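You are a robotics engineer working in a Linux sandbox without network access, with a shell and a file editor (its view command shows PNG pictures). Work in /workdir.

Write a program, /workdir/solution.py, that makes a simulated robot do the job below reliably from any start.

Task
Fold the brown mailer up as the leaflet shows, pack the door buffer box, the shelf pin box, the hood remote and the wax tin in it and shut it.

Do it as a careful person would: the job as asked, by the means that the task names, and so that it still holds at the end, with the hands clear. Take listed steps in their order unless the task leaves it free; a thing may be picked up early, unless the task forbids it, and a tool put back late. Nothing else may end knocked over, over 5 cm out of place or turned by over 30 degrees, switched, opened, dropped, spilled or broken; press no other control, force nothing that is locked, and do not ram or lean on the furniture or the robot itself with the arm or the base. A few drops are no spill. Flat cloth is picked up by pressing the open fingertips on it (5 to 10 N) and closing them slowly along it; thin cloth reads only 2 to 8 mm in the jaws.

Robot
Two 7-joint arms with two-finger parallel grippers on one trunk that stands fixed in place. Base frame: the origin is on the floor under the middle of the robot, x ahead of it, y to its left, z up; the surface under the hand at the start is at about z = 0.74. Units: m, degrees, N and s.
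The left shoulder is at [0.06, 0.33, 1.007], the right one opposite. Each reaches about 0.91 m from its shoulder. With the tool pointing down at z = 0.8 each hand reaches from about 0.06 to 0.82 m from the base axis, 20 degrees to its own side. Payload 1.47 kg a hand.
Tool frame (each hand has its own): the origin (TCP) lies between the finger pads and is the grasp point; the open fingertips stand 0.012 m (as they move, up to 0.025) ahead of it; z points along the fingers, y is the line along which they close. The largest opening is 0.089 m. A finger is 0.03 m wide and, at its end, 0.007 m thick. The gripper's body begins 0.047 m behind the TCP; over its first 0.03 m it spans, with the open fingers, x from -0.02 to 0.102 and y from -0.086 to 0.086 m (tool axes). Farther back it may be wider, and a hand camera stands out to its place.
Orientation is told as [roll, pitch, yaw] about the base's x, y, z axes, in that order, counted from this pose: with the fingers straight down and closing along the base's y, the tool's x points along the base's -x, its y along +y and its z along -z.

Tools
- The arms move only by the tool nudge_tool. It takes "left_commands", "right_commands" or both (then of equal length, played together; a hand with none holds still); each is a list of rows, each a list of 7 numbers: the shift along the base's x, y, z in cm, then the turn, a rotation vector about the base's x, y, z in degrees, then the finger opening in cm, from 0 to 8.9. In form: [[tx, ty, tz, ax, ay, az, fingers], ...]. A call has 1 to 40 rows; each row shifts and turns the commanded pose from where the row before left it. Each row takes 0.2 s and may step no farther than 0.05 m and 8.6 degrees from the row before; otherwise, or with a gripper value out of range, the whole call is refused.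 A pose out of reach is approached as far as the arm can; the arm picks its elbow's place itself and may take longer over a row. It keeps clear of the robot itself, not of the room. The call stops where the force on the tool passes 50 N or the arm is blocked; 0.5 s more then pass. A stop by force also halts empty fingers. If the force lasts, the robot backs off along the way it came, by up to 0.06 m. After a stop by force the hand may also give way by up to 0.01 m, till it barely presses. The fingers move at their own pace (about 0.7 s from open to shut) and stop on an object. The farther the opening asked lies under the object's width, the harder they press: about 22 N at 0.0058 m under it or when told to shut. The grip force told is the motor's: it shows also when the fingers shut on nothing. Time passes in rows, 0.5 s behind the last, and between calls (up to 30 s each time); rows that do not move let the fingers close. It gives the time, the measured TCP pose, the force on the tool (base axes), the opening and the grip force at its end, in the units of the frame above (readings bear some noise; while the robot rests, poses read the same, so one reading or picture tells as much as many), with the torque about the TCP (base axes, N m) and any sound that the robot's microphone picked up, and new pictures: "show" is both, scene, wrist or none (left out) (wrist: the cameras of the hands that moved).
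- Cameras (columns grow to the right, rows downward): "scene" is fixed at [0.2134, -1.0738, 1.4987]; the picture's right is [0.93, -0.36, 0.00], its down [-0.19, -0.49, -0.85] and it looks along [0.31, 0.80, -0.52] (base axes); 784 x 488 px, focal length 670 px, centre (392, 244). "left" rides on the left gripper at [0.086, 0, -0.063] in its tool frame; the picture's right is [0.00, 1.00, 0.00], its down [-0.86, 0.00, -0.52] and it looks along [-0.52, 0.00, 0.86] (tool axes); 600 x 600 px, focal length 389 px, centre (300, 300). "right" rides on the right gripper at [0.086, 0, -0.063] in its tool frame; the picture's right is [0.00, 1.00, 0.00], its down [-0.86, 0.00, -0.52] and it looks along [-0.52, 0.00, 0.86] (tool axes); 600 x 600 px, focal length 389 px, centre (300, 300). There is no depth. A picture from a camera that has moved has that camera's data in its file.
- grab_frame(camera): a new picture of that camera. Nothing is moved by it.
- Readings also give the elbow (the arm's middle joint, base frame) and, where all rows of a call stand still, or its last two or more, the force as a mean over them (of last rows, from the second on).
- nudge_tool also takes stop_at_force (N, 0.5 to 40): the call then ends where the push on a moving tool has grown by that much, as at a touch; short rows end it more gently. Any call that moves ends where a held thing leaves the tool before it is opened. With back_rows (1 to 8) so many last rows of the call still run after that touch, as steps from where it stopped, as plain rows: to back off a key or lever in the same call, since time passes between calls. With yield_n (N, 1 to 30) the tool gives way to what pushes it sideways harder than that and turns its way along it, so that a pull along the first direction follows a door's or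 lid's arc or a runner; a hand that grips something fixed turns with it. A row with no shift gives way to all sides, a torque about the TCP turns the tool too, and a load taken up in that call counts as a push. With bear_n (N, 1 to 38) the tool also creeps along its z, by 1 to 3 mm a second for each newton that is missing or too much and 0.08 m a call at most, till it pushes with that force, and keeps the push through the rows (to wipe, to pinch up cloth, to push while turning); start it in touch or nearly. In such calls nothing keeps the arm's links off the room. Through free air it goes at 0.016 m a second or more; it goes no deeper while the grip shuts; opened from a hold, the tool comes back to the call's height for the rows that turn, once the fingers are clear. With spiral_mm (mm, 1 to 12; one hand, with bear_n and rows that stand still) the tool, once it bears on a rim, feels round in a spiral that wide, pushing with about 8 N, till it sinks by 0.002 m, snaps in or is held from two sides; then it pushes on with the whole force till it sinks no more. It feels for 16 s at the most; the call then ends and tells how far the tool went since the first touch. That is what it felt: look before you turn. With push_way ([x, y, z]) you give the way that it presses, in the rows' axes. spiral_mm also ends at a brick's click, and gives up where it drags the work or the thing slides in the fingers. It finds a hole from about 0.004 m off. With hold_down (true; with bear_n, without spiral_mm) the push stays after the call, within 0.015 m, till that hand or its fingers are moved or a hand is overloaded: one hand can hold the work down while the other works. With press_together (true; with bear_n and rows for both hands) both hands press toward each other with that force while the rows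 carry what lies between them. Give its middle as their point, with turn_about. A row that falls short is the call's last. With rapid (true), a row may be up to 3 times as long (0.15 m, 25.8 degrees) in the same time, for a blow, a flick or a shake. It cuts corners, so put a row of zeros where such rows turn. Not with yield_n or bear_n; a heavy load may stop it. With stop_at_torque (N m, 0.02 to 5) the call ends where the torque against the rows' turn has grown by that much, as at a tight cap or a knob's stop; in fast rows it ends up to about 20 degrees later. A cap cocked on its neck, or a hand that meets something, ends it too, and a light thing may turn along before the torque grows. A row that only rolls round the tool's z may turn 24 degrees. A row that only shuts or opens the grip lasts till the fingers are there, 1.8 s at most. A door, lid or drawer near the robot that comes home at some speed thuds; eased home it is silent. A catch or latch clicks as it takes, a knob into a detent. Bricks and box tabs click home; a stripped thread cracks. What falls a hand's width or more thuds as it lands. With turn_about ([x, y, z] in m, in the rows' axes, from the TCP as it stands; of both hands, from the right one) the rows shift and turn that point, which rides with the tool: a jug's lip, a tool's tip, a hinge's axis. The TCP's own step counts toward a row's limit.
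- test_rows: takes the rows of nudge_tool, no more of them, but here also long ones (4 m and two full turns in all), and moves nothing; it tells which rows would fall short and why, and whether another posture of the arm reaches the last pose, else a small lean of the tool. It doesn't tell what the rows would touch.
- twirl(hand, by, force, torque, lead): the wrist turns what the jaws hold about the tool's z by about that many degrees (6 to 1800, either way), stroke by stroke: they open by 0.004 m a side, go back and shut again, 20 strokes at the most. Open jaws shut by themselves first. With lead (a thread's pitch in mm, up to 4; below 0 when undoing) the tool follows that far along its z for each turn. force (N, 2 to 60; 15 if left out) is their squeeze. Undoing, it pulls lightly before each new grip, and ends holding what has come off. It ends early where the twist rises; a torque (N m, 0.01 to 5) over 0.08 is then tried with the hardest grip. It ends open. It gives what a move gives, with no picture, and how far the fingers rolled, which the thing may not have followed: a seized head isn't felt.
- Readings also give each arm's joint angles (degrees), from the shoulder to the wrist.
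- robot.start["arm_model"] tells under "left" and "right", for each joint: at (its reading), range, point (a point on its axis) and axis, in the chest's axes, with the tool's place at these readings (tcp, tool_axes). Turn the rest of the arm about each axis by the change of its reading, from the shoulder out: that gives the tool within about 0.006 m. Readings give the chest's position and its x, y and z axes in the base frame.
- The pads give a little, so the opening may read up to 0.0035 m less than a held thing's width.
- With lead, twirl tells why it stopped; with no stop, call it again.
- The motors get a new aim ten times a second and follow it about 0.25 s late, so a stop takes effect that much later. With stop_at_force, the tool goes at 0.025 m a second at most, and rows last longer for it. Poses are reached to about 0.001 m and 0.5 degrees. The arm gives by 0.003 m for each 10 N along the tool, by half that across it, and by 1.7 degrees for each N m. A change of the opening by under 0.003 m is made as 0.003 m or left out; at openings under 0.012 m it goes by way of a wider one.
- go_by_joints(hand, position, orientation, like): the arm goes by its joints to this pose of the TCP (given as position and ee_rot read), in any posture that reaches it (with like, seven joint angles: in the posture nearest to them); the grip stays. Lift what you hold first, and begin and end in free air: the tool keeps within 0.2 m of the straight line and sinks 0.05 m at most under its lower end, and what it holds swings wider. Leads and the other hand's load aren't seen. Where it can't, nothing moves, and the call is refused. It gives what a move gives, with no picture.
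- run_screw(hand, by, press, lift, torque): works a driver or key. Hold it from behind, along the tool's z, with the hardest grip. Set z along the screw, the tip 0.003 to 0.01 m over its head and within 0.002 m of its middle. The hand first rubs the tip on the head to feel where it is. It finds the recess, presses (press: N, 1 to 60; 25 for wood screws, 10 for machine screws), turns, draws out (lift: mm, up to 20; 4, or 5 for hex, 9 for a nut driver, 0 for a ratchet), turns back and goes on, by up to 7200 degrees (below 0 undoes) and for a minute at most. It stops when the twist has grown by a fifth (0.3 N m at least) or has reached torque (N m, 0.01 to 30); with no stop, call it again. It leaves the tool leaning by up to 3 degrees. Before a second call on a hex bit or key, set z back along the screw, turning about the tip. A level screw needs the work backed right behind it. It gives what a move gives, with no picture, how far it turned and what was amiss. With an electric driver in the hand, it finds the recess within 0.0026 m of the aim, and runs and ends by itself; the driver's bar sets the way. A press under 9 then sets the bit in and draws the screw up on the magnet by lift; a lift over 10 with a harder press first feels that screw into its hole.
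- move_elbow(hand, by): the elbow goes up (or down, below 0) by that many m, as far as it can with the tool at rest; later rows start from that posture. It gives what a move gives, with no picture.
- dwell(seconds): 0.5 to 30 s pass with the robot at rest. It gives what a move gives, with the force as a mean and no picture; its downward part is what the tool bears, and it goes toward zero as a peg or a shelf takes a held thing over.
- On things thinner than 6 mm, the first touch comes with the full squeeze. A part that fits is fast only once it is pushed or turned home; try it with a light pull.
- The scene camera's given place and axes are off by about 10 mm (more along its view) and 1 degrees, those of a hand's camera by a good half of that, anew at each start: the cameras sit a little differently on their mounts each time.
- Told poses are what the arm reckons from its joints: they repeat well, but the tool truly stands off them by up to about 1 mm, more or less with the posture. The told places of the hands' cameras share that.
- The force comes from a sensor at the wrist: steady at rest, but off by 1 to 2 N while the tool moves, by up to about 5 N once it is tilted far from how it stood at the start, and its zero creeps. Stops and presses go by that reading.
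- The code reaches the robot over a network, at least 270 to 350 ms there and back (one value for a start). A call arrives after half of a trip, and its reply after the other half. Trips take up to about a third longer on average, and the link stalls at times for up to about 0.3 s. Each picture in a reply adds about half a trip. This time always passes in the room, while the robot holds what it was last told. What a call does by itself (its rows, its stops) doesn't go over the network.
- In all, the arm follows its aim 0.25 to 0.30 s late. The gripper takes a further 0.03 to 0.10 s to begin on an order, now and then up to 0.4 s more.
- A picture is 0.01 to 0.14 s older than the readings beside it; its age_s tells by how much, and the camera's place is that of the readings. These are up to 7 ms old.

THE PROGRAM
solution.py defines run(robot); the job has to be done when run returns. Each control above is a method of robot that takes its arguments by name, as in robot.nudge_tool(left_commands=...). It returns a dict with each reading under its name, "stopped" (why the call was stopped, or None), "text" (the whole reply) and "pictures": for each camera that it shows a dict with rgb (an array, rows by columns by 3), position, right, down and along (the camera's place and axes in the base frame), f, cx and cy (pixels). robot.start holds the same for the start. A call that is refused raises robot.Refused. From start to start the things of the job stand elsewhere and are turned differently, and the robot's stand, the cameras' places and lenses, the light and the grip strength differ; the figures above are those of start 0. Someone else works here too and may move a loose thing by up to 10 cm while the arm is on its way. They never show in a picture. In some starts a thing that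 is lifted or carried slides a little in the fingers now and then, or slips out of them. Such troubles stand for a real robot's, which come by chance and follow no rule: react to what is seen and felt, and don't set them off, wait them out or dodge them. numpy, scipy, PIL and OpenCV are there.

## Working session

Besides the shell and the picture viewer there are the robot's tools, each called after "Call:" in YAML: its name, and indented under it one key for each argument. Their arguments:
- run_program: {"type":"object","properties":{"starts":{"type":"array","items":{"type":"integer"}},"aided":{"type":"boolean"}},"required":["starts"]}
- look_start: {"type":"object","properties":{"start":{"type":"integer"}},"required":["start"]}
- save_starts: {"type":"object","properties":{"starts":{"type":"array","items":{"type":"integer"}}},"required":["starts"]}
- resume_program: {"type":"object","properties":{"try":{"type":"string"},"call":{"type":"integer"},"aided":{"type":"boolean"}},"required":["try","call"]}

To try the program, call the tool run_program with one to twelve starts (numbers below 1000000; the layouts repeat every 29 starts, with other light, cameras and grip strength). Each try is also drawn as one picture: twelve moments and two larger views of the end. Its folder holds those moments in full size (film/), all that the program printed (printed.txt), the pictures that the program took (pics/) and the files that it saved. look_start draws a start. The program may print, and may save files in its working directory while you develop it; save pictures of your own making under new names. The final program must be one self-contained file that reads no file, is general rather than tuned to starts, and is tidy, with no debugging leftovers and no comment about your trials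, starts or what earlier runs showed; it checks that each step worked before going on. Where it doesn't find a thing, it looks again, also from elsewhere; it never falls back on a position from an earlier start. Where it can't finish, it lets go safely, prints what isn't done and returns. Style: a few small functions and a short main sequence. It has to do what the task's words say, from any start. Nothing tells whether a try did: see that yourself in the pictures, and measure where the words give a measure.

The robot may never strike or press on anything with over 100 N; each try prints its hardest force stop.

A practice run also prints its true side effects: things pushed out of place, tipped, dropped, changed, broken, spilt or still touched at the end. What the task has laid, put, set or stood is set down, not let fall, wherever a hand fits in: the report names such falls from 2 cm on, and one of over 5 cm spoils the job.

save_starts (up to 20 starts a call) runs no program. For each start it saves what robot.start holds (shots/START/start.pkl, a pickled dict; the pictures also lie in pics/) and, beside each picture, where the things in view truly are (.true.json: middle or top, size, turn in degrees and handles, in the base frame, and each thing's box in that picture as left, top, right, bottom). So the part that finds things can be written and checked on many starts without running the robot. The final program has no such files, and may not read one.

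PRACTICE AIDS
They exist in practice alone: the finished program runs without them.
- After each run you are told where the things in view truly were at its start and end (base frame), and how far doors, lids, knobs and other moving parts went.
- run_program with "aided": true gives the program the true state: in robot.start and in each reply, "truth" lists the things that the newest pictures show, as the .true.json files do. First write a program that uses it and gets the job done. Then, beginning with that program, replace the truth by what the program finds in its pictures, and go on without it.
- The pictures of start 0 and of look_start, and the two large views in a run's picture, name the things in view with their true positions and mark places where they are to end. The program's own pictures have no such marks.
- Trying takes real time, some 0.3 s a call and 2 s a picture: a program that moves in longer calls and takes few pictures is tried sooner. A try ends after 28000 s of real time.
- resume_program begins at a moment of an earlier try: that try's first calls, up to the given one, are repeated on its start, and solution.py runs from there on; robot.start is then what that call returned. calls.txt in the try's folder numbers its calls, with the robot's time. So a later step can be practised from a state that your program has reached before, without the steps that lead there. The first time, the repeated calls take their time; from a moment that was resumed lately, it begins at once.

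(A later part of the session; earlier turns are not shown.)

```bash
cd /workdir; cat src/a_geo.py src/b_see.py
```

```text
"""Fold the roll-end mailer, pack the four things in it and shut it.

Lengths are in mm and angles in degrees. A hand or a side is +1 (left) or -1 (right).
The mailer's own axes are u (toward the lid), v (to its left) and z (up from the table),
with the origin under the middle of its floor.
"""
from collections import namedtuple
from functools import partial
from itertools import permutations

import cv2
import numpy as np
from scipy.spatial.transform import Rotation

LEFT, RIGHT = 1, -1
BOTH = (LEFT, RIGHT)
NAME = {LEFT: 'left', RIGHT: 'right'}
TABLE = 740.0
OPEN = 89
FAR = 680  # from a shoulder; beyond it an upright hand is at the end of its reach
UP = np.array([0.0, 0.0, 1.0])
TOOL_DOWN = np.diag([-1.0, 1.0, -1.0])
ramp = np.interp


class Failed(Exception):
    """A step did not work and cannot be made good."""


# ---------------------------------------------------------------- geometry

def sin(a):
    return np.sin(np.radians(a))


def cos(a):
    return np.cos(np.radians(a))


def wrap(a, low=-180):
    return (a - low) % 360 + low


def vec(*parts):
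    return np.array(parts, float)


def level(azimuth):
    return vec(cos(azimuth), sin(azimuth), 0)


def azimuth_of(d):
    return np.degrees(np.arctan2(d[1], d[0]))


def rot(axis, angle):
    axis = np.asarray(axis, float)
    return Rotation.from_rotvec(axis / np.linalg.norm(axis) * angle, degrees=True).as_matrix()


def turn_of(matrix):
    return Rotation.from_matrix(matrix).as_rotvec(degrees=True)


def span(a, b, step):
    return np.linspace(a, b, int(abs(b - a) / step) + 2)


def attitude(camera, lean=0, toward=0):
    """Fingers down, the hand's camera at an azimuth, its body leaning toward another."""
    return rot(level(toward + 90), lean) @ rot(UP, camera - 180) @ TOOL_DOWN


def leaning(camera, lean):
    """The same with the lean as a level vector."""
    return attitude(camera, np.linalg.norm(lean), azimuth_of(lean))


def lean_of(axes):
    """The lean of an attitude as a level vector."""
    return level(azimuth_of(-axes[:, 2])) * np.degrees(np.arccos(min(-axes[2, 2], 1)))


def roll_of(h, axes):
    """The camera's azimuth, mirrored for the left hand, in the range that the wrist can pass through."""
    upright = leaning(180, lean_of(axes)).T @ axes
    return wrap(-h * (180 - azimuth_of(upright[:, 0])), -145)


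def tip_length(width):
    """How far the fingertips stand ahead of the TCP at this opening."""
    return np.sqrt(55 ** 2 - (width / 2 - 9) ** 2) - 29.9


class Pose(namedtuple('Pose', 'at axes width')):
    """A hand's TCP and axes in the base frame, and its opening."""

    def shifted(self, by):
        return self._replace(at=self.at + by)

    def at_height(self, z):
        return self._replace(at=vec(*self.at[:2], TABLE + z))

    def opened(self, width):
        return self._replace(width=width)


class Frame:
    """A place and turn on the table."""

    def __init__(self, x, y, yaw):
        self.x, self.y, self.yaw = x, y, yaw
        self.origin, self.axes = vec(x, y, TABLE), rot(UP, yaw)

    def world(self, p):
        return self.origin + np.asarray(p, float) @ self.axes.T

    def local(self, p):
        return (p - self.origin) @ self.axes

    def pose(self, p, axes, width=0, finger=None):
        """The pose with the middle of the fingertips at p, or else the lowest corner
        of the pad that lies in the direction `finger`."""
        tip = vec(0, 0, tip_length(width))
        if finger is not None:
            tip[0] = -15 * np.clip(axes[2, 0] / 0.15, -1, 1)
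            tip[1] = width / 2 * np.sign(axes[:, 1] @ finger)
        return Pose(self.world(p - axes @ tip), self.axes @ axes, width)


BASE = Frame(0, 0, 0)


# ---------------------------------------------------------------- the things

def mailer_panels():
    """name: (parent, point on its crease, direction away from the crease, outline when flat)"""
    def both_sides(half):
        return half + [(u, -v) for u, v in half[::-1]]

    panels = {
        'floor': (None, (0, 0), (1, 0), both_sides([(-59, 98.3), (59, 98.3)])),
        'front': ('floor', (-59, 0), (-1, 0),
                  both_sides([(-110, 2), (-113, 8), (-121, 11), (-121, 95), (-59, 95)])),
        'back': ('floor', (59, 0), (1, 0), both_sides([(59, 95), (122, 95)])),
        'lid': ('back', (122, 0), (1, 0), both_sides([(122, 87), (237, 87)])),
        'tuck': ('lid', (237, 0), (1, 0), both_sides([(237, 82.5), (275, 82.5), (288.5, 76.5), (294.3, 62)])),
    }
    ear = [(61, 95), (119.5, 95), (117.5, 125), (104.5, 149.5), (61, 149.5)]
    wing = [(125, 86.5), (132, 104), (144, 120), (159, 133), (178, 141), (212, 141), (230, 86.5)]
    for s in BOTH:
        for name, parent, outline in (
                ('front ear', 'front', [(-u, v) for u, v in ear]), ('back ear', 'back', ear),
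                ('wing', 'lid', wing),
                ('outer', 'floor', [(-60, 98.3), (60, 98.3), (60, 161.4), (-60, 161.4)]),
                ('top', ('outer', s), [(-57, 161.4), (57, 161.4), (57, 168.1), (-57, 168.1)]),
                ('inner', ('top', s), [(-56.5, 168.1), (56.5, 168.1), (53.5, 230), (-53.5, 230)])):
            panels[name, s] = (parent, (0, s * outline[0][1]), (0, s), [(u, s * v) for u, v in outline])
    return panels


PANELS = mailer_panels()
MIDDLE = vec(55, 0, 0)  # of the flat blank


class Slab:
    """An upright prism, with points along the rims of its two faces."""

    def __init__(self, outline, height):
        outline = np.array(outline, float)
        if cv2.contourArea(outline.astype('f4'), oriented=True) < 0:
            outline = outline[::-1]
        self.corners = np.array([[[*p, z] for p in outline] for z in (0, height)])
        points, outward = [], []
        for a, b in zip(outline, np.roll(outline, -1, 0)):
            count = max(int(np.linalg.norm(b - a) / 4), 1)
            for k in (np.arange(count) + 0.5) / count:
                points += [[*(a + (b - a) * k), z] for z in (0, height)]
                outward += 2 * [vec(b[1] - a[1], a[0] - b[0], 0) / np.linalg.norm(b - a)]
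        self.points, self.outward = np.array(points), np.array(outward)
        self.faces = np.outer(np.sign(self.points[:, 2] - height / 2), UP)


class Mailer:
    """The mailer's place and the angles of its creases."""
    slabs = {name: Slab(panel[3], 3) for name, panel in PANELS.items()}

    def __init__(self, frame, folds=()):
        self.frame, self.folds = frame, {**dict.fromkeys(PANELS, 0.0), **dict(folds)}

    def parts(self):
        """(slab, axes, origin) of each panel in the base frame."""
        placed = {None: (self.frame.axes, self.frame.origin)}
        for name, (parent, crease, away, _) in PANELS.items():
            axes, origin = placed[parent]
            crease, fold = vec(*crease, 1.5), rot((away[1], -away[0], 0), self.folds[name])
            placed[name] = axes @ fold, origin + axes @ (crease - fold @ crease)
        return [(self.slabs[name], *placed[name]) for name in PANELS]


# A thing's top is painted in patches: (x, y, length, width, corner radius, log of its colour over the table's).
Kind = namedtuple('Kind', 'height patches')
KINDS = {
    'door buffer box': Kind(17, [(0, 0, 66, 44, 0, (0.54, 0.5, 0.45)), (0, -5, 66, 2, 0, (-0.2, 0, -0.1)),
                                 (16.5, -14, 21, 9, 0, (0, 0, 0)), (-1, 8, 54, 5, 0, (0.3, 0.33, 0.28))]),
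    'hood remote': Kind(16, [(0, 0, 78, 36, 4, (-0.7, -0.7, -0.7)), (-27, 0, 6, 20, 0, (-0.1, -0.1, -0.1)),
                             *[(x, 0, 10.5, 10.5, 5.2, (0.2, 0.2, 0.2)) for x in (-15, -1.3, 12.5)],
                             (26.5, 0, 10.5, 10.5, 5.2, (-0.5, 0, -0.5))]),
    'shelf pin box': Kind(18, [(0, 0, 40, 62, 0, (-0.5, -0.2, 0.17)), (-5, 0, 2, 62, 0, (0.3, 0.3, 0.35)),
                               (-13, -16, 11, 22, 0, (0.25, 0.22, 0.22)), (7.5, 0, 6, 50, 0, (0.1, 0.15, 0.3))]),
    'wax tin': Kind(18, [(0, 0, 48, 48, 24, (0.2, -0.46, -0.6))]),
}


class Thing:
    """One of the things to pack. Its length lies along the frame's first axis; it is taken across its width."""

    def __init__(self, name, frame, floor=0):
        self.name, self.frame, self.floor = name, frame, floor
        self.length, self.width = KINDS[name].patches[0][2:4]
        self.round = self.length == self.width

    def parts(self):
        corners = [(1, 1), (-1, 1), (-1, -1), (1, -1)] * vec(self.length, self.width) / 2
        return [(Slab(corners, KINDS[self.name].height), self.frame.axes, self.frame.origin)]


# ---------------------------------------------------------------- seeing

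FINGERS_IN_VIEW = np.array([[(0, 430), (90, 372), (165, 372), (165, 475), (95, 600), (0, 600)],
                            [(600, 430), (510, 372), (435, 372), (435, 475), (505, 600), (600, 600)]])


class Camera:
    """What has been learnt about a hand camera: the error of its told mounting and its colour cast."""

    def __init__(self):
        self.error = np.zeros(7)
        self.gain = None


class View:
    """A hand camera's picture, taken with open fingers."""

    def __init__(self, picture, camera):
        self.camera = camera
        self.place = np.array(picture['position']) * 1000
        self.axes = np.array([picture['right'], picture['down'], picture['along']], float)
        self.focal, self.centre = picture['f'], vec(picture['cx'], picture['cy']) - 0.5
        self.clear = np.ones(picture['rgb'].shape[:2], np.uint8)
        cv2.fillPoly(self.clear, FINGERS_IN_VIEW, 0)
        rgb = cv2.GaussianBlur(picture['rgb'].astype('f4'), (0, 0), 0.8)
        if camera.gain is None:
            camera.gain = self.grey_balance(rgb)
        rgb = rgb * camera.gain + 13
        r, g, b = np.moveaxis(rgb / rgb.sum(2, keepdims=True), 2, 0)
        self.brown = r - b
        self.card = np.float32(self.clear * np.where(self.brown > CARD_TINT, 1, -1))
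        self.colours = np.log(rgb / np.median(rgb[self.clear > 0]))
        self.trust = np.minimum(cv2.distanceTransform(np.pad(self.clear, 1), cv2.DIST_L2, 3)[1:-1, 1:-1], 30) ** 2

    def grey_balance(self, rgb):
        """Channel gains that make the table grey."""
        grid = np.mgrid[480:800:8, -450:450:8].reshape(2, -1).T
        at = self.project(BASE.world(np.c_[grid, 0 * grid[:, 0]]))
        colours = sample(rgb, at[sample(self.clear, at) > 0]) + 1
        colours = colours[colours.sum(1) > 0.5 * np.median(colours.sum(1))]
        warmth = (colours[:, 0] - colours[:, 2]) / colours.sum(1)
        grey = np.median(colours[warmth < np.percentile(warmth, 10) + 0.06], 0)
        return (grey.mean() / grey).astype('f4')

    def project(self, points, error=None):
        error = self.camera.error if error is None else error
        p = (points - self.place) @ self.axes.T - error[:3]
        p = p @ Rotation.from_rotvec(error[3:6], degrees=True).as_matrix()
        return self.centre + self.focal * (1 + error[6] / 100) * p[..., :2] / np.maximum(p[..., 2:], 10)

    def shape_of(self, thing):
        """The mask of the thing as it would look from here."""
        mask = np.zeros_like(self.clear)
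        for slab, axes, origin in thing.parts():
            faces = np.rint(self.project(slab.corners @ axes.T + origin) * 16).astype('i4')
            sides = np.stack([faces[0], faces[1], np.roll(faces[1], 1, 0), np.roll(faces[0], 1, 0)], 1)
            for polygon in (*faces, *sides):
                cv2.fillPoly(mask, [polygon], 1, shift=4)
        return mask

    def from_above(self, image, chart, z):
        """The image redrawn on the chart, for what lies at this height."""
        return sample(image, self.project(chart.points + UP * z))

    def weight(self, chart, z):
        """How well each cell of the chart is seen."""
        return self.from_above(self.trust, chart, z) * (300 / np.linalg.norm(chart.points - self.place, axis=2)) ** 4


def sample(image, at):
    """The image's values at these (column, row) places; 0 outside of it."""
    shape = at.shape[:-1]
    grid = at.reshape(-1, shape[-1] if len(shape) > 1 else 1, 2).astype('f4')
    return cv2.remap(image, grid, None, cv2.INTER_LINEAR).reshape(shape + image.shape[2:])


class Chart:
    """A raster on the table with x along its columns and y along its rows."""

    def __init__(self, low, high, step):
        self.low, self.step = vec(*low), step
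        y, x = np.mgrid[low[1]:high[1]:step, low[0]:high[0]:step]
        self.points = BASE.world(np.dstack([x, y, 0 * x]))

    def cells(self, points):
        return (np.asarray(points)[..., :2] - self.low) / self.step

    def footprint(self, thing):
        mask = np.zeros(self.points.shape[:2], np.uint8)
        for slab, axes, origin in thing.parts():
            cv2.fillPoly(mask, [np.rint(self.cells(slab.corners[0] @ axes.T + origin)).astype('i4')], 1)
        return mask


def around(frame, radius, step):
    return Chart((frame.x - radius, frame.y - radius), (frame.x + radius + 1, frame.y + radius + 1), step)


DESK = Chart((200, -760), (1040, 760), 3)
CARD_TINT = 0.115
SHADED_TABLE = vec(-0.2, -0.2, -0.2)
SHADED_CARD = vec(-0.4, -0.65, -0.95)
HUES = np.float32([(0.3, 0.3, 0.3), (1, 0, -1), (-0.7, 1.4, -0.7)]).T


def rim_points(thing):
    """The points on the thing's rims, and the normals of the two surfaces that meet at each."""
    return [np.vstack(each) for each in zip(*[
        (slab.points @ axes.T + origin, slab.outward @ axes.T, slab.faces @ axes.T)
        for slab, axes, origin in thing.parts()])]


def find_rim(view, thing, reach):
    """Where the picture shows the thing's outline, within `reach` pixels of where it is expected:
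    the rim points' numbers, their normals, the places found along those, and the share found."""
    points, outward, faces = rim_points(thing)
    at, sight = view.project(points), view.place - points
    along = view.project(points + np.cross(faces, outward)) - at
    normal = along[:, ::-1] * (1, -1) / (np.linalg.norm(along, axis=1)[:, None] + 1e-9)
    mask = view.shape_of(thing)
    covered = lambda d: sample(mask, at + d * normal) > 0
    normal[covered(2.5)] *= -1
    keep = np.sum(outward * sight, 1) * np.sum(faces * sight, 1) < 0
    keep &= ~covered(2) & ~covered(4) & ~covered(0.6 * reach) & covered(-3)
    for d in (-reach - 3, 0, reach + 3):
        keep &= sample(view.clear, at + d * normal) > 0
    index = np.flatnonzero(keep)
    if not len(index):
        return index, normal[index], np.zeros(0), 0
    offsets = np.arange(-reach - 2.5, reach + 2.6, 0.5)
    line = sample(view.brown, at[index, None] + offsets[:, None] * normal[index, None])
    step = (line[:, :-10] + line[:, 2:-8] + line[:, 4:-6] - line[:, 6:-4] - line[:, 8:-2] - line[:, 10:]) / 3
    a, b, c = step[:, :-2], step[:, 1:-1], step[:, 2:]
    peaks = b * (b >= a) * (b >= c) * (b > 0.045) * np.exp(-0.5 * (offsets[6:-6] / reach) ** 2)
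    places = offsets[6:-6] + 0.25 * (a - c) / np.minimum(a - 2 * b + c, -1e-9)
    found, good = places[np.arange(len(index)), peaks.argmax(1)], peaks.max(1) > 0
    index = index[good]
    return index, normal[index], np.sum(at[index] * normal[index], 1) + found[good], len(good)


def fit(views, make, start, spread, reaches=(20, 12, 7, 4, 3), calibrate=False):
    """Adjust the numbers from which `make` builds a thing till its outline matches the pictures,
    and with `calibrate` the cameras' errors too. Gives the numbers and the share of the outline seen."""
    cameras = list(dict.fromkeys(view.camera for view in views)) if calibrate else []
    count = len(start)
    x = np.concatenate([start] + [camera.error for camera in cameras])
    prior = np.concatenate([start] + [np.zeros(7)] * len(cameras))
    spread = np.concatenate([spread] + [(5, 5, 5, 0.6, 0.6, 0.6, 1)] * len(cameras))

    def misses(x, rims):
        errors = {camera: x[count + 7 * i:][:7] for i, camera in enumerate(cameras)}
        points = rim_points(make(x[:count]))[0]
        return np.concatenate([np.sum(view.project(points[index], errors.get(view.camera)) * normal, 1) - found
                               for view, (index, normal, found, _) in zip(views, rims)])

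    for reach in reaches:
        rims = [find_rim(view, make(x[:count]), reach) for view in views]
        miss = misses(x, rims)
        slope = np.array([(misses(x + 0.01 * d, rims) - miss) / 0.01 for d in np.eye(len(x))]).T
        change = np.zeros(len(x))
        for scale in (reach / 2, reach / 3, reach / 4, reach / 4):
            weighted = slope.T / (1 + ((miss + slope @ change) / scale) ** 2) ** 2 / 9
            change = -np.linalg.solve(weighted @ slope + np.diag(spread ** -2.0),
                                      weighted @ miss + (x - prior) / spread ** 2)
        x = x + change
        for i, camera in enumerate(cameras):
            camera.error = x[count + 7 * i:][:7]
    return x[:count], np.sum(abs(misses(x, rims)) < 2) / max(sum(rim[3] for rim in rims), 1)


def search_mailer(views, folds):
    """The mailer's rough place anywhere on the table, from the card that lies flat."""
    votes = sum(view.from_above(view.card, DESK, 3) for view in views).clip(-1, 1)
    stamp = around(BASE, 321, DESK.step)
    votes = np.pad(votes, len(stamp.points) // 2)
    best = -np.inf, None
    for yaw in range(-180, 180, 4):
        inside = stamp.footprint(Mailer(Frame(0, 0, yaw), folds)).astype('f4')
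        score = cv2.matchTemplate(votes, 2 * inside - cv2.dilate(inside, np.ones((15, 15))), cv2.TM_CCORR)
        if score.max() > best[0]:
            best = score.max(), Frame(*DESK.points[np.unravel_index(score.argmax(), score.shape)][:2], yaw)
    return Mailer(best[1], folds)


def overlap(views, mailer):
    """How many more of the pixels that the mailer would cover are card than are not."""
    return sum(np.sum(view.card[view.shape_of(mailer) > 0]) for view in views)


def slide_mailer(views, mailer):
    """The mailer shifted and turned, step by step, for as long as it covers more card."""
    score = overlap(views, mailer)
    for size in (32, 16, 8, 4):
        better = True
        while better:
            better = False
            for x, y, yaw in np.vstack([np.eye(3), -np.eye(3)]) * (size, size, size / 3):
                moved = Mailer(Frame(mailer.frame.x + x, mailer.frame.y + y, mailer.frame.yaw + yaw), mailer.folds)
                if (gained := overlap(views, moved)) > score + 50:
                    mailer, score, better = moved, gained, True
    return mailer


def choose_folds(views, mailer, choices):
    """The mailer with that choice of crease angles which covers most card; in doubt the first."""
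    mailers = [Mailer(mailer.frame, {**mailer.folds, **choice}) for choice in choices]
    scores = [overlap(views, each) + 250 * (each is mailers[0]) for each in mailers]
    return mailers[np.argmax(scores)]


def fit_mailer(views, mailer, loose=(), **options):
    """The mailer moved, and its loose creases turned, to match the pictures; and how well it does."""
    def make(x):
        return Mailer(Frame(*x[:3]), {**mailer.folds, **dict(zip(loose, x[3:]))})

    f = mailer.frame
    x, seen = fit(views, make, [f.x, f.y, f.yaw] + [mailer.folds[name] for name in loose],
                  [30, 30, 10] + [10] * len(loose), **options)
    return make(x), seen


def bare_table(views):
    """The cells of DESK that show the grey table top."""
    votes = 0
    for view in views:
        seen = view.from_above(view.clear, DESK, 0) > 0
        colours = view.from_above(view.colours, DESK, 0)
        grey, light = seen & (np.ptp(colours, axis=2) < 0.15), colours.mean(2)
        votes = votes + 2 * (grey & (light > np.percentile(light[grey], 85) - 0.95)) - 1 * seen
    bare = cv2.morphologyEx(np.uint8(votes > 0), cv2.MORPH_OPEN, np.ones((3, 3)))
    _, labels, sizes, _ = cv2.connectedComponentsWithStats(bare)
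    return (labels > 0) & (sizes[labels, cv2.CC_STAT_AREA] > 1000)


def near_edge(bare):
    """A frame on the table's near edge, straight ahead of the robot and facing inward."""
    rows = np.flatnonzero(bare.any(1))
    x, y = DESK.points[rows, bare[rows].argmax(1), :2].T
    lines = [(x[i] - slope * y[i], slope) for i in range(0, len(x), 4) for slope in np.arange(-0.3, 0.3, 0.005)]
    start, slope = max(lines, key=lambda line: np.sum(abs(x - line[0] - line[1] * y) < 5))
    on = abs(x - start - slope * y) < 7
    slope, start = np.polyfit(y[on], x[on], 1)
    return Frame(start - DESK.step / 2, 0, -azimuth_of((1, slope)))


def mosaic(views, chart, z):
    """The log colours of what lies at this height, mostly from the nearest views."""
    total, weights = 0, 1e-9
    for view in views:
        weight = view.weight(chart, z)[..., None]
        total, weights = total + weight * view.from_above(view.colours, chart, z), weights + weight
    return np.float32(total / weights)


def painted(name, yaw, step, ground, slant):
    """The thing seen from above on a ground of that colour, its sides reaching as far as `slant`;
    and how far each cell lies outside of it."""
    def distance(patch, shift=0):
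        x, y, length, width, radius, _ = patch
        out = abs(Frame(0, 0, yaw).local(points - shift)[..., :2] - (x, y)) - (length / 2, width / 2) + radius
        return np.linalg.norm(np.maximum(out, 0), axis=2) + np.minimum(out.max(2), 0) - radius

    points, patches = around(BASE, 60, step).points, KINDS[name].patches
    outside = np.min([distance(patches[0], k * slant) for k in np.linspace(0, 1, 5)], 0)
    picture = np.zeros(points.shape) + ground
    for cells, colour in [(outside + 0.5, vec(*patches[0][5]) - 0.45)] + [(distance(each), each[5]) for each in patches]:
        picture += np.clip(0.5 - cells / max(step, 2), 0, 1)[..., None] * (colour - picture)
    return np.float32(picture @ HUES), outside


def edges_of(image):
    """The image's gradients, all of much the same strength, so that shadows count for little."""
    slopes = np.dstack(np.gradient(cv2.GaussianBlur(image, (0, 0), 1), axis=(0, 1)))
    return slopes / (np.linalg.norm(slopes, axis=2, keepdims=True) + 0.03)


def correlation(image, picture, mask):
    """For each cell of the image, how well what lies round it correlates with the masked picture."""
    mask = np.float32(mask / mask.sum())
    picture = picture - np.tensordot(mask, picture)
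    shared = sum(cv2.filter2D(image[..., c], -1, mask * picture[..., c]) for c in range(image.shape[2]))
    varied = cv2.filter2D(np.sum(image ** 2, 2), -1, mask) - np.sum(cv2.filter2D(image, -1, mask) ** 2, 2)
    return shared / np.sqrt((abs(varied) + 0.005) * np.tensordot(mask, picture ** 2).sum())


def matches(name, views, chart, yaws, floor, slant=0 * UP):
    """Yield the frames where the painted thing is most like the pictures, and how much."""
    image, scores = mosaic(views, chart, floor + KINDS[name].height) @ HUES, []
    edges = edges_of(image)
    for yaw in yaws:
        picture, outside = painted(name, yaw, chart.step, SHADED_CARD if floor else SHADED_TABLE, slant)
        score = correlation(image, picture, outside < 6)
        if slant.any():
            score = 0.4 * score + 0.6 * correlation(edges, edges_of(picture), outside < 3)
        scores.append(score)
    scores, turns = np.max(scores, 0), np.argmax(scores, 0)
    for _ in range(4):
        cell = np.unravel_index(scores.argmax(), scores.shape)
        yield Frame(*chart.points[cell][:2], yaws[turns[cell]]), scores[cell]
        scores[np.linalg.norm(chart.points - chart.points[cell], axis=2) < 40] = -1


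def search_thing(name, views, chart, floor=0, least=0.55):
    """The thing, searched for coarsely on the chart and then finely, or None if it is not seen."""
    height, no_turn, found = KINDS[name].height, name == 'wax tin', []
    for rough, _ in matches(name, views, chart, [0] if no_turn else np.arange(0, 360, 12), floor):
        yaws = [0] if no_turn else rough.yaw + np.add.outer((0, 180), np.arange(-12, 13, 2)).ravel()
        for view in sorted(views, key=lambda view: -view.weight(around(rough, 36, 12), floor + height).min())[:2]:
            sight = view.place - rough.origin
            found.append(next(matches(name, [view], around(rough, 64, 1), yaws, floor,
                                      sight * (1, 1, 0) * height / sight[2])))
        if max(score for _, score in found) > 0.62:
            break
    frame, score = max(found, key=lambda each: each[1])
    return Thing(name, frame, floor) if score > least else None
```

```bash
cd /workdir; cat src/c_bot.py src/d_scene.py src/e_things.py
```

```text
# ---------------------------------------------------------------- the robot

def shoulder(h):
    return vec(60, 330 * h, 1007)


def outward(h, point):
    return level(azimuth_of(point - shoulder(h)))


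def fill_in(poses, step, turn):
    """The poses after the first, with more between them where they lie too far apart for a row."""
    path = []
    for a, b in zip(poses, poses[1:]):
        twist = turn_of(b.axes @ a.axes.T)
        count = max(1, int(np.ceil(max(np.linalg.norm(b.at - a.at) / step, np.linalg.norm(twist) / turn) - 1e-6)))
        path += [Pose(a.at + (b.at - a.at) * k, Rotation.from_rotvec(twist * k, degrees=True).as_matrix() @ a.axes,
                      a.width + (b.width - a.width) * k) for k in np.arange(1, count + 1) / count]
    return path


def row(a, b):
    return np.r_[(b.at - a.at) / 10, turn_of(b.axes @ a.axes.T), np.clip(b.width, 0, OPEN) / 10].tolist()


def swing(h, start, goal):
    """The way between two poses on which the wrist rolls the way round that it can."""
    rolls, leans = (np.array(part) for part in zip(*[(roll_of(h, p.axes), lean_of(p.axes)) for p in (start, goal)]))
    return [Pose(start.at + (goal.at - start.at) * k, leaning(-h * (rolls @ (1 - k, k)), (1 - k, k) @ leans),
                 goal.width) for k in np.linspace(0, 1, int(np.ptp(rolls) / 90) + 2)[1:]]


class Bot:
    """The robot in mm, with the pose that each hand was last told."""

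    def __init__(self, robot):
        self.robot, self.reply = robot, robot.start
        self.cameras = {h: Camera() for h in BOTH}
        self.aim = {h: self.pose(h) for h in BOTH}

    def read(self, h, name):
        return np.array(self.reply[f'{NAME[h]}_{name}'])

    def pose(self, h):
        axes = Rotation.from_euler('xyz', self.read(h, 'ee_rot'), degrees=True).as_matrix() @ TOOL_DOWN
        return Pose(self.read(h, 'position') * 1000, axes, min(float(self.read(h, 'width')) * 1000, OPEN))

    def force(self, h):
        return self.read(h, 'contact_force')

    def tip(self, h):
        at, axes, width = self.pose(h)
        return at + axes[:, 2] * tip_length(width)

    def aim_here(self, h):
        self.aim[h] = self.pose(h).opened(self.aim[h].width)

    def fell_short(self, h):
        pose, aim = self.pose(h), self.aim[h]
        return (np.linalg.norm(pose.at - aim.at) > 5 + np.linalg.norm(self.force(h))
                or np.linalg.norm(turn_of(pose.axes @ aim.axes.T)) > 4)

    def move_both(self, ways, step=35, turn=7, **options):
        """Lead each hand through its poses. Tells whether they got to the end."""
        paths = {h: fill_in([self.aim[h], *way], step, turn) for h, way in ways.items()}
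        count = max(map(len, paths.values()))
        for first in range(0, count, 40):
            rows = {}
            for h, path in paths.items():
                poses = [self.aim[h]] + [path[min(i, len(path) - 1)] for i in range(first, min(first + 40, count))]
                rows[NAME[h] + '_commands'], self.aim[h] = list(map(row, poses, poses[1:])), poses[-1]
            self.reply = self.robot.nudge_tool(**rows, **options)
            short = [h for h in paths if self.reply['stopped'] or 'bear_n' not in options and self.fell_short(h)]
            for h in paths if 'bear_n' in options else short:
                self.aim_here(h)
            if short:
                return False
        return True

    def move(self, h, *way, **options):
        return self.move_both({h: way}, **options)

    def shift(self, h, by, **options):
        return self.move(h, self.aim[h].shifted(by), **options)

    def grip(self, h, width):
        self.move(h, self.aim[h].opened(width))
        return self.pose(h).width

    def travel(self, stops):
        """Take each hand through free air by way of its stops. Tells whether they got there."""
        ways = {h: [pose for a, b in zip([self.aim[h], *way], way) for pose in swing(h, a, b)]
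                for h, way in stops.items()}
        return self.move_both(ways, turn=8.4)

    def jump(self, h, pose):
        """Go to the pose by the joints, with the elbow high and well away from the other arm."""
        angles = Rotation.from_matrix(pose.axes @ TOOL_DOWN).as_euler('xyz', degrees=True)
        like = [5, -10, 0, 110, 0, 75, 10 - roll_of(h, pose.axes)]
        try:
            self.reply = self.robot.go_by_joints(hand=NAME[h], position=(pose.at / 1000).tolist(),
                                                 orientation=angles.tolist(), like=like)
            self.aim_here(h)
        except self.robot.Refused:
            self.travel({h: [pose]})

    def view(self, h):
        return View(self.robot.grab_frame(camera=NAME[h])['pictures'][NAME[h]], self.cameras[h])

    def touch(self, h, pose):
        """Lower the hand past the pose till it touches. Tells how high above the pose that was."""
        self.move(h, pose.shifted(6 * UP))
        self.move(h, pose.shifted(-8 * UP), step=1.5, stop_at_force=2.5)
        return self.pose(h).at[2] - pose.at[2]

    def bear(self, h, force):
        """Press down and keep pressing, making up for the way the arm gives outward."""
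        give = 0.33 * force * outward(h, self.aim[h].at)
        self.move(h, *[self.aim[h].shifted(-k * give) for k in (0, 0.2, 0.5, 0.75, 0.9, 1, 1, 1, 1, 1)],
                  bear_n=force, hold_down=True, push_way=[0, 0, -1])

    def hold(self, h, pose, force):
        self.touch(h, pose)
        self.bear(h, force)

    def let_up(self, hands, height):
        """Ease off what the hands press on, and lift them."""
        goals, ways = {h: self.pose(h).opened(self.aim[h].width).shifted(height * UP) for h in hands}, {}
        for h in hands:
            ease = max(self.force(h)[2], 0) * (0.33 * outward(h, self.aim[h].at) + UP / 1.5)
            ways[h] = [self.aim[h].shifted(k * ease) for k in (0.25, 0.5, 0.75, 1, 1)]
        self.move_both(ways)
        for _ in range(3):
            for h in hands:
                self.aim_here(h)
            if self.move_both({h: [goal] for h, goal in goals.items()}, step=12):
                return


def pressed(h, pose, depth):
    """The aim that presses down at the pose, making up for the way the arm gives outward."""
    return pose.shifted(-depth * (UP + 0.45 * outward(h, pose.at)))


# ---------------------------------------------------------------- keeping track

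# Where the right hand looks from: its fingertips, its camera's azimuth and its lean toward that.
SURVEY = [((395, -230, 410), 165, 12), ((620, -170, 280), 0, 0), ((560, -114, 305), -90, 0)]
OTHER_LOOKS = [((560, -420, 300), -90, 0), ((640, -300, 300), 180, 0), ((480, -380, 280), 0, 0)]


def look_poses(look):
    (x, y, z), camera, lean = look
    return {h: BASE.pose((x, -h * y, z), attitude(-h * camera, lean, -h * camera), OPEN) for h in BOTH}


def both_views(bot):
    """Pictures from both hands, which are in free air. An elbow that has wandered off is brought back first."""
    for h in BOTH:
        if abs(bot.read(h, 'joint angles')[2]) > 20:
            bot.jump(h, bot.aim[h])
    return [bot.view(h) for h in BOTH]


def views_from(bot, poses):
    high = {h: bot.aim[h].at_height(max(bot.aim[h].at[2] - TABLE, 260)) for h in poses}
    bot.travel({h: [high[h], pose] for h, pose in poses.items()})
    return both_views(bot)


def park(bot, frame, cameras, height=130, width=None):
    """Take the hands up and out beside the mailer, and turn their cameras to these azimuths there."""
    stops = {}
    for h, camera in cameras.items():
        aim = bot.aim[h]
        goal = Pose(frame.world((-15, h * 255, height)), frame.axes @ attitude(camera),
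                    aim.width if width is None else width)
        risen = aim.at_height(max(aim.at[2] - TABLE, 130))
        stops[h] = [risen, risen._replace(at=vec(*goal.at[:2], risen.at[2]),
                                          axes=attitude(-h * roll_of(h, aim.axes))), goal]
    bot.travel(stops)


def any_angle(name, expected, most=110):
    """Choices for a crease: the expected angle first."""
    return [{name: angle} for angle in (expected, *range(0, most + 1, 8))]


class Scene:
    """What is known of the table, the mailer and the things."""

    def __init__(self, bot):
        self.bot = bot
        for h, pose in look_poses(SURVEY[0]).items():
            bot.grip(h, OPEN)
            bot.jump(h, pose)
        views = []
        for look in SURVEY + OTHER_LOOKS:
            views += views_from(bot, look_poses(look))
            if len(views) >= 2 * len(SURVEY):
                self.mailer, seen = fit_mailer(views, search_mailer(views, {}), calibrate=True,
                                               reaches=(24, 16, 10, 6, 4, 3, 3))
                self.things = {name: search_thing(name, views, DESK) for name in KINDS}
                if seen > 0.5 and all(self.things.values()):
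                    break
        else:
            raise Failed('the mailer and the four things were not all found')
        bare = bare_table(views)
        self.edge = near_edge(bare)
        covered = sum(DESK.footprint(each) for each in (self.mailer, *self.things.values()))
        self.table = bare | (distance_from(covered) < 25) & (self.edge.local(DESK.points)[..., 0] > 0)
        self.goal = work_place(self)

    @property
    def frame(self):
        return self.mailer.frame

    @property
    def folds(self):
        return self.mailer.folds

    def check(self, *choices):
        """Look at the mailer from both sides; measure its place, and its creases among these choices."""
        for turn in (0, 45, -45):
            beside = Frame(*self.frame.world(MIDDLE / 2)[:2], self.edge.yaw)
            park(self.bot, beside, {h: h * (90 + turn) for h in BOTH}, 250, OPEN)
            views = both_views(self.bot)
            mailer = Mailer(self.frame, {**self.folds, **{k: v for each in choices for k, v in each[0].items()}})
            for _ in range(3):
                for each in choices:
                    mailer = choose_folds(views, mailer, each)
                loose = [name for name, angle in mailer.folds.items() if angle]
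                mailer, seen = fit_mailer(views, slide_mailer(views, mailer), loose)
            if seen > 0.4:
                self.mailer = mailer
                return seen
        raise Failed('the mailer is not as it should be')

    def in_box(self, thing):
        u, v, _ = self.frame.local(thing.frame.origin)
        return abs(u) < 50 and abs(v) < 85 and self.folds['outer', LEFT] > 80

    def search(self, name, likely=None):
        """Look for a thing from one place after another; a faint match counts only if there is no other."""
        for look in SURVEY[::-1] + OTHER_LOOKS:
            thing = search_thing(name, views_from(self.bot, look_poses(look)), DESK)
            if thing:
                likely = Thing(name, thing.frame, 3 * self.in_box(thing))
                break
        if likely is None:
            raise Failed(f'the {name} was not found')
        self.things[name] = likely
        self.check()


def distance_from(mask):
    return cv2.distanceTransform(np.uint8(mask == 0), cv2.DIST_L2, 5) * DESK.step


def until(done, step, what, tries=3):
    """Repeat the step till it is seen to be done."""
    for _ in range(tries):
        if done():
            return
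        step()
    if not done():
        raise Failed(f'{what} did not work')


# ---------------------------------------------------------------- handling the things

LANE = 280  # this far beside the mailer's middle a hand can turn without meeting the standing lid


def reach_of(h, point):
    return np.linalg.norm((point - shoulder(h))[..., :2], axis=-1)


def side_of(scene, thing):
    return LEFT if thing.frame.y > scene.frame.world(MIDDLE)[1] else RIGHT


def grasp_of(h, thing, height=4):
    """The pose that takes the thing: across its width, or leaning back from it where it lies far off."""
    at = thing.frame.origin
    away, lean = azimuth_of(at - shoulder(h)), ramp(reach_of(h, at), [FAR, 700, 820, 860], [0, 10, 26, 34])
    if thing.round:
        camera, width = away if lean else h * 90, thing.width
    elif lean:
        quarters = round((away - thing.frame.yaw) / 90)
        camera, width = thing.frame.yaw + 90 * quarters, (thing.width, thing.length)[quarters % 2]
        lean /= np.sqrt(cos(camera - away))
    else:
        camera, width = -h * (-135 + (-h * thing.frame.yaw + 135) % 180), thing.width
    return BASE.pose(vec(*at[:2], thing.floor + height + 13 * sin(lean)), attitude(camera, lean, camera + 180), width)


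def lane(scene, h, pose, height):
    """The pose moved out beside the mailer, where the hand passes the standing lid."""
    u, v, _ = scene.frame.local(pose.at)
    if scene.folds['back'] > 45:
        v = h * max(h * v, LANE)
    return pose._replace(at=scene.frame.world((u, v, height)))


def crowded(scene, thing):
    """Whether the thing lies too near the box or its lid for the hand to take it."""
    u, v, _ = scene.frame.local(thing.frame.origin)
    return scene.folds['back'] > 45 and (np.hypot(u - 59, max(abs(v) - 141, 0)) < 108 or abs(u) < 90 and abs(v) < 185)


def hover_over(bot, scene, h, name):
    """Go over the thing and look at it, till it is seen where it was expected. Tells whether it was."""
    for height in (140, 70, 70, 70):
        before = scene.things[name]
        if crowded(scene, before):
            break
        hover = grasp_of(h, before).opened(OPEN).shifted(height * UP)
        bot.travel({h: [lane(scene, h, hover, 170), hover] if height > 70 else [hover]})
        thing = search_thing(name, [bot.view(h)], around(before.frame, 180, 3))
        if thing is None:
            break
        scene.things[name] = thing
        if height == 70 and np.linalg.norm(thing.frame.origin - before.frame.origin) < 15:
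            return True
    return False


def leave(bot, scene, h):
    """Take the empty hand up from a thing on the table and back beside the mailer."""
    risen = bot.aim[h].at_height(170)
    bot.travel({h: [risen, lane(scene, h, risen, 170)]})


def slide(bot, h, thing, by, attitudes):
    """Slide the thing under a fingertip that bears lightly on its top, from one attitude to another."""
    middle = BASE.local(thing.frame.origin) + (thing.floor + KINDS[thing.name].height + 4) * UP
    top, end = BASE.pose(middle, attitudes[0]), BASE.pose(middle + by, attitudes[1])
    bot.move(h, top.at_height(bot.aim[h].at[2] - TABLE), top.shifted(70 * UP))
    if bot.move(h, top.shifted(8 * UP), stop_at_force=3):
        height = bot.touch(h, top)
        bot.move(h, *4 * [bot.aim[h]], end.shifted(height * UP), step=6, turn=3, bear_n=4, push_way=[0, 0, -1])
    bot.let_up([h], 110)


def pull_out(bot, scene, h, thing):
    """Draw a thing away from the box, the hand leaning clear of the wall and the wing."""
    frame = scene.frame
    u, v, _ = frame.local(thing.frame.origin)
    park(bot, frame, {h: h * 90}, 190, 0)
    slide(bot, h, thing, frame.axes @ (0, h * (LANE - 15) - v, 0),
          2 * [frame.axes @ attitude(h * 90, 25, h * (105 if u < 59 else 70))])


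def pick(bot, scene, name, height=4):
    """Close a hand on the thing. Gives that hand and the thing as it lay."""
    for _ in range(6):
        h = side_of(scene, scene.things[name])
        if crowded(scene, scene.things[name]):
            pull_out(bot, scene, h, scene.things[name])
        elif hover_over(bot, scene, h, name):
            grasp = grasp_of(h, scene.things[name], height)
            wide = grasp.opened(min(grasp.width + 24, OPEN))
            bot.travel({h: [wide.shifted(28 * UP)]})
            if bot.move(h, wide, step=5, stop_at_force=8) and abs(bot.grip(h, grasp.width - 7) - grasp.width + 1) < 3.5:
                return h, scene.things[name]
            bot.grip(h, wide.width)
        leave(bot, scene, h)
        scene.search(name)
    raise Failed(f'the {name} could not be taken')


def holds(bot, h):
    return bot.pose(h).width > bot.aim[h].width + 2


def lower(bot, h, pose):
    """Lower what the hand holds till it stands. Tells how high above the pose that was."""
    bot.move(h, pose.shifted(-5 * UP), step=4, stop_at_force=3)
    return bot.pose(h).at[2] - pose.at[2]


def room_for(thing, blocked):
    """For each cell of DESK, how far the thing would lie from the blocked cells if it were there."""
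    stamp = around(BASE, 48, DESK.step).footprint(Thing(thing.name, Frame(0, 0, thing.frame.yaw)))
    return distance_from(cv2.dilate(np.uint8(blocked), stamp))


def free_spot(scene, h, thing, zone):
    """The nearest place on the hand's side where the thing is out of the way and easy to take."""
    others = sum(DESK.footprint(other) for other in scene.things.values() if other.name != thing.name)
    room = np.min([room_for(thing, zone) - 8, room_for(thing, ~scene.table), room_for(thing, others) - 12,
                   FAR - 10 - reach_of(h, DESK.points), h * scene.goal.local(DESK.points)[..., 1]], 0)
    cost = np.linalg.norm(DESK.points - thing.frame.origin, axis=2) - 30 * np.minimum(room, 22)
    if room.max() <= 0:
        raise Failed(f'there is no room for the {thing.name}')
    return DESK.points[np.unravel_index(cost.argmin(), cost.shape)]


def put_aside(bot, scene, h, thing, zone):
    """Carry the thing that the hand has closed on to a free spot."""
    name, spot = thing.name, free_spot(scene, h, thing, zone)
    goal = bot.aim[h].shifted(spot - thing.frame.origin)
    if bot.move(h, bot.aim[h].shifted(24 * UP), goal.shifted(24 * UP), goal.shifted(8 * UP), step=25) and holds(bot, h):
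        lower(bot, h, goal)
    bot.grip(h, min(goal.width + 27, OPEN))
    bot.shift(h, 40 * UP)
    scene.things[name] = Thing(name, Frame(*(spot + bot.aim[h].at - goal.at)[:2], thing.frame.yaw))
    found = hover_over(bot, scene, h, name)
    leave(bot, scene, h)
    if not found:
        scene.search(name)


def in_the_way(scene, zone):
    """The names of the things that lie in the zone or too far off."""
    return [name for name, thing in scene.things.items() if not thing.floor and (
        distance_from(zone)[DESK.footprint(thing) > 0].min() < 10
        or reach_of(side_of(scene, thing), thing.frame.origin) > FAR)]


def clear_away(bot, scene, goal):
    zone = work_zone(scene.frame, goal)
    until(lambda: not in_the_way(scene, zone),
          lambda: put_aside(bot, scene, *pick(bot, scene, in_the_way(scene, zone)[0]), zone), 'making room', 10)


# ---------------------------------------------------------------- bringing the blank to the table's edge

CREEP = 1.2  # fingertips that drag the card go this much farther than it does


def work_place(scene):
    """Where the blank is folded: square to the table, its front wall over the edge and its lid in reach."""
    edge = scene.edge
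    u = np.clip(510 - edge.x, 52, 95)
    right_end = edge.local(DESK.points[scene.table])[:, 1].min()
    v = np.clip(edge.local(scene.frame.origin)[1], max(right_end + LANE + 65, -60), 50)
    return Frame(*edge.world((u, min(v, ramp(edge.x + u, [490, 510, 540], [50, 0, -100])), 0))[:2], edge.yaw)


def stroke(frame, goal, share=1.0):
    """Where the blank is after this share of one stroke toward the goal."""
    yaw = frame.yaw + share * np.clip(wrap(goal.yaw - frame.yaw), -50, 50)
    middle = (1 - share) * frame.world(MIDDLE) + share * goal.world(MIDDLE)
    return Frame(*(middle - rot(UP, yaw) @ MIDDLE)[:2], yaw)


def work_zone(frame, goal):
    """The cells of DESK that the blank sweeps on its way, and those that the hands need round it."""
    u, v, _ = np.moveaxis(goal.local(DESK.points), 2, 0)
    zone = (abs(u) < 35) & (abs(v) < 320) | (abs(u - 255) < 60) & (abs(v + 130) < 40)
    zone |= np.hypot(u - 59, np.maximum(abs(v) - 141, 0)) < 85
    for _ in range(4):
        for share in np.linspace(0, 1, 20):
            zone |= DESK.footprint(Mailer(stroke(frame, goal, share))) > 0
        frame = stroke(frame, goal)
    return zone


def in_place(scene):
    u, v, _ = scene.goal.local(scene.frame.origin)
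    return -8 < u < 6 and abs(v) < 10 and abs(wrap(scene.frame.yaw - scene.goal.yaw)) < 2.5


def drag_points(scene):
    """For each hand the middle of a small flap that stays on the table, in reach and well to its side."""
    frames = [stroke(scene.frame, scene.goal, share) for share in (0, CREEP / 2, CREEP)]
    spots = [vec(u, s * v, 0) for u, v in ((-90, 120), (0, 130), (0, 198), (90, 120), (185, 112)) for s in BOTH]

    def margin(pair):
        left, right = (np.array([frame.world(spot) for frame in frames]) for spot in pair)
        return min(*(left - right)[:, 1] / 2 - 80, *scene.edge.local(np.r_[left, right])[:, 0],
                   *730 - reach_of(LEFT, left), *730 - reach_of(RIGHT, right))

    return dict(zip(BOTH, max(permutations(spots, 2), key=margin)))


def drag(bot, scene):
    """Slide the blank under two fingertips by one stroke."""
    clear_away(bot, scene, scene.goal)
    points = drag_points(scene)

    def pose(h, share, z=0):
        point = stroke(scene.frame, scene.goal, share).world(points[h])
        return BASE.pose(BASE.local(point) + (z + 7) * UP, attitude(h * 90, 15, h * 100))

    bot.travel({h: [pose(h, 0).at_height(bot.aim[h].at[2] - TABLE), pose(h, 0, 20)] for h in BOTH})
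    heights = {h: bot.touch(h, pose(h, 0)) for h in BOTH}
    count = int(max(np.linalg.norm(pose(h, CREEP).at - pose(h, 0).at) for h in BOTH) / 7) + 2
    shares = [0, 0, 0, 0, *np.linspace(0, CREEP, min(count, 35))]
    bot.move_both({h: [pose(h, k, heights[h]) for k in shares] for h in BOTH}, bear_n=9)
    bot.let_up(BOTH, 60)
    scene.mailer = Mailer(stroke(scene.frame, scene.goal))
    scene.check()
```

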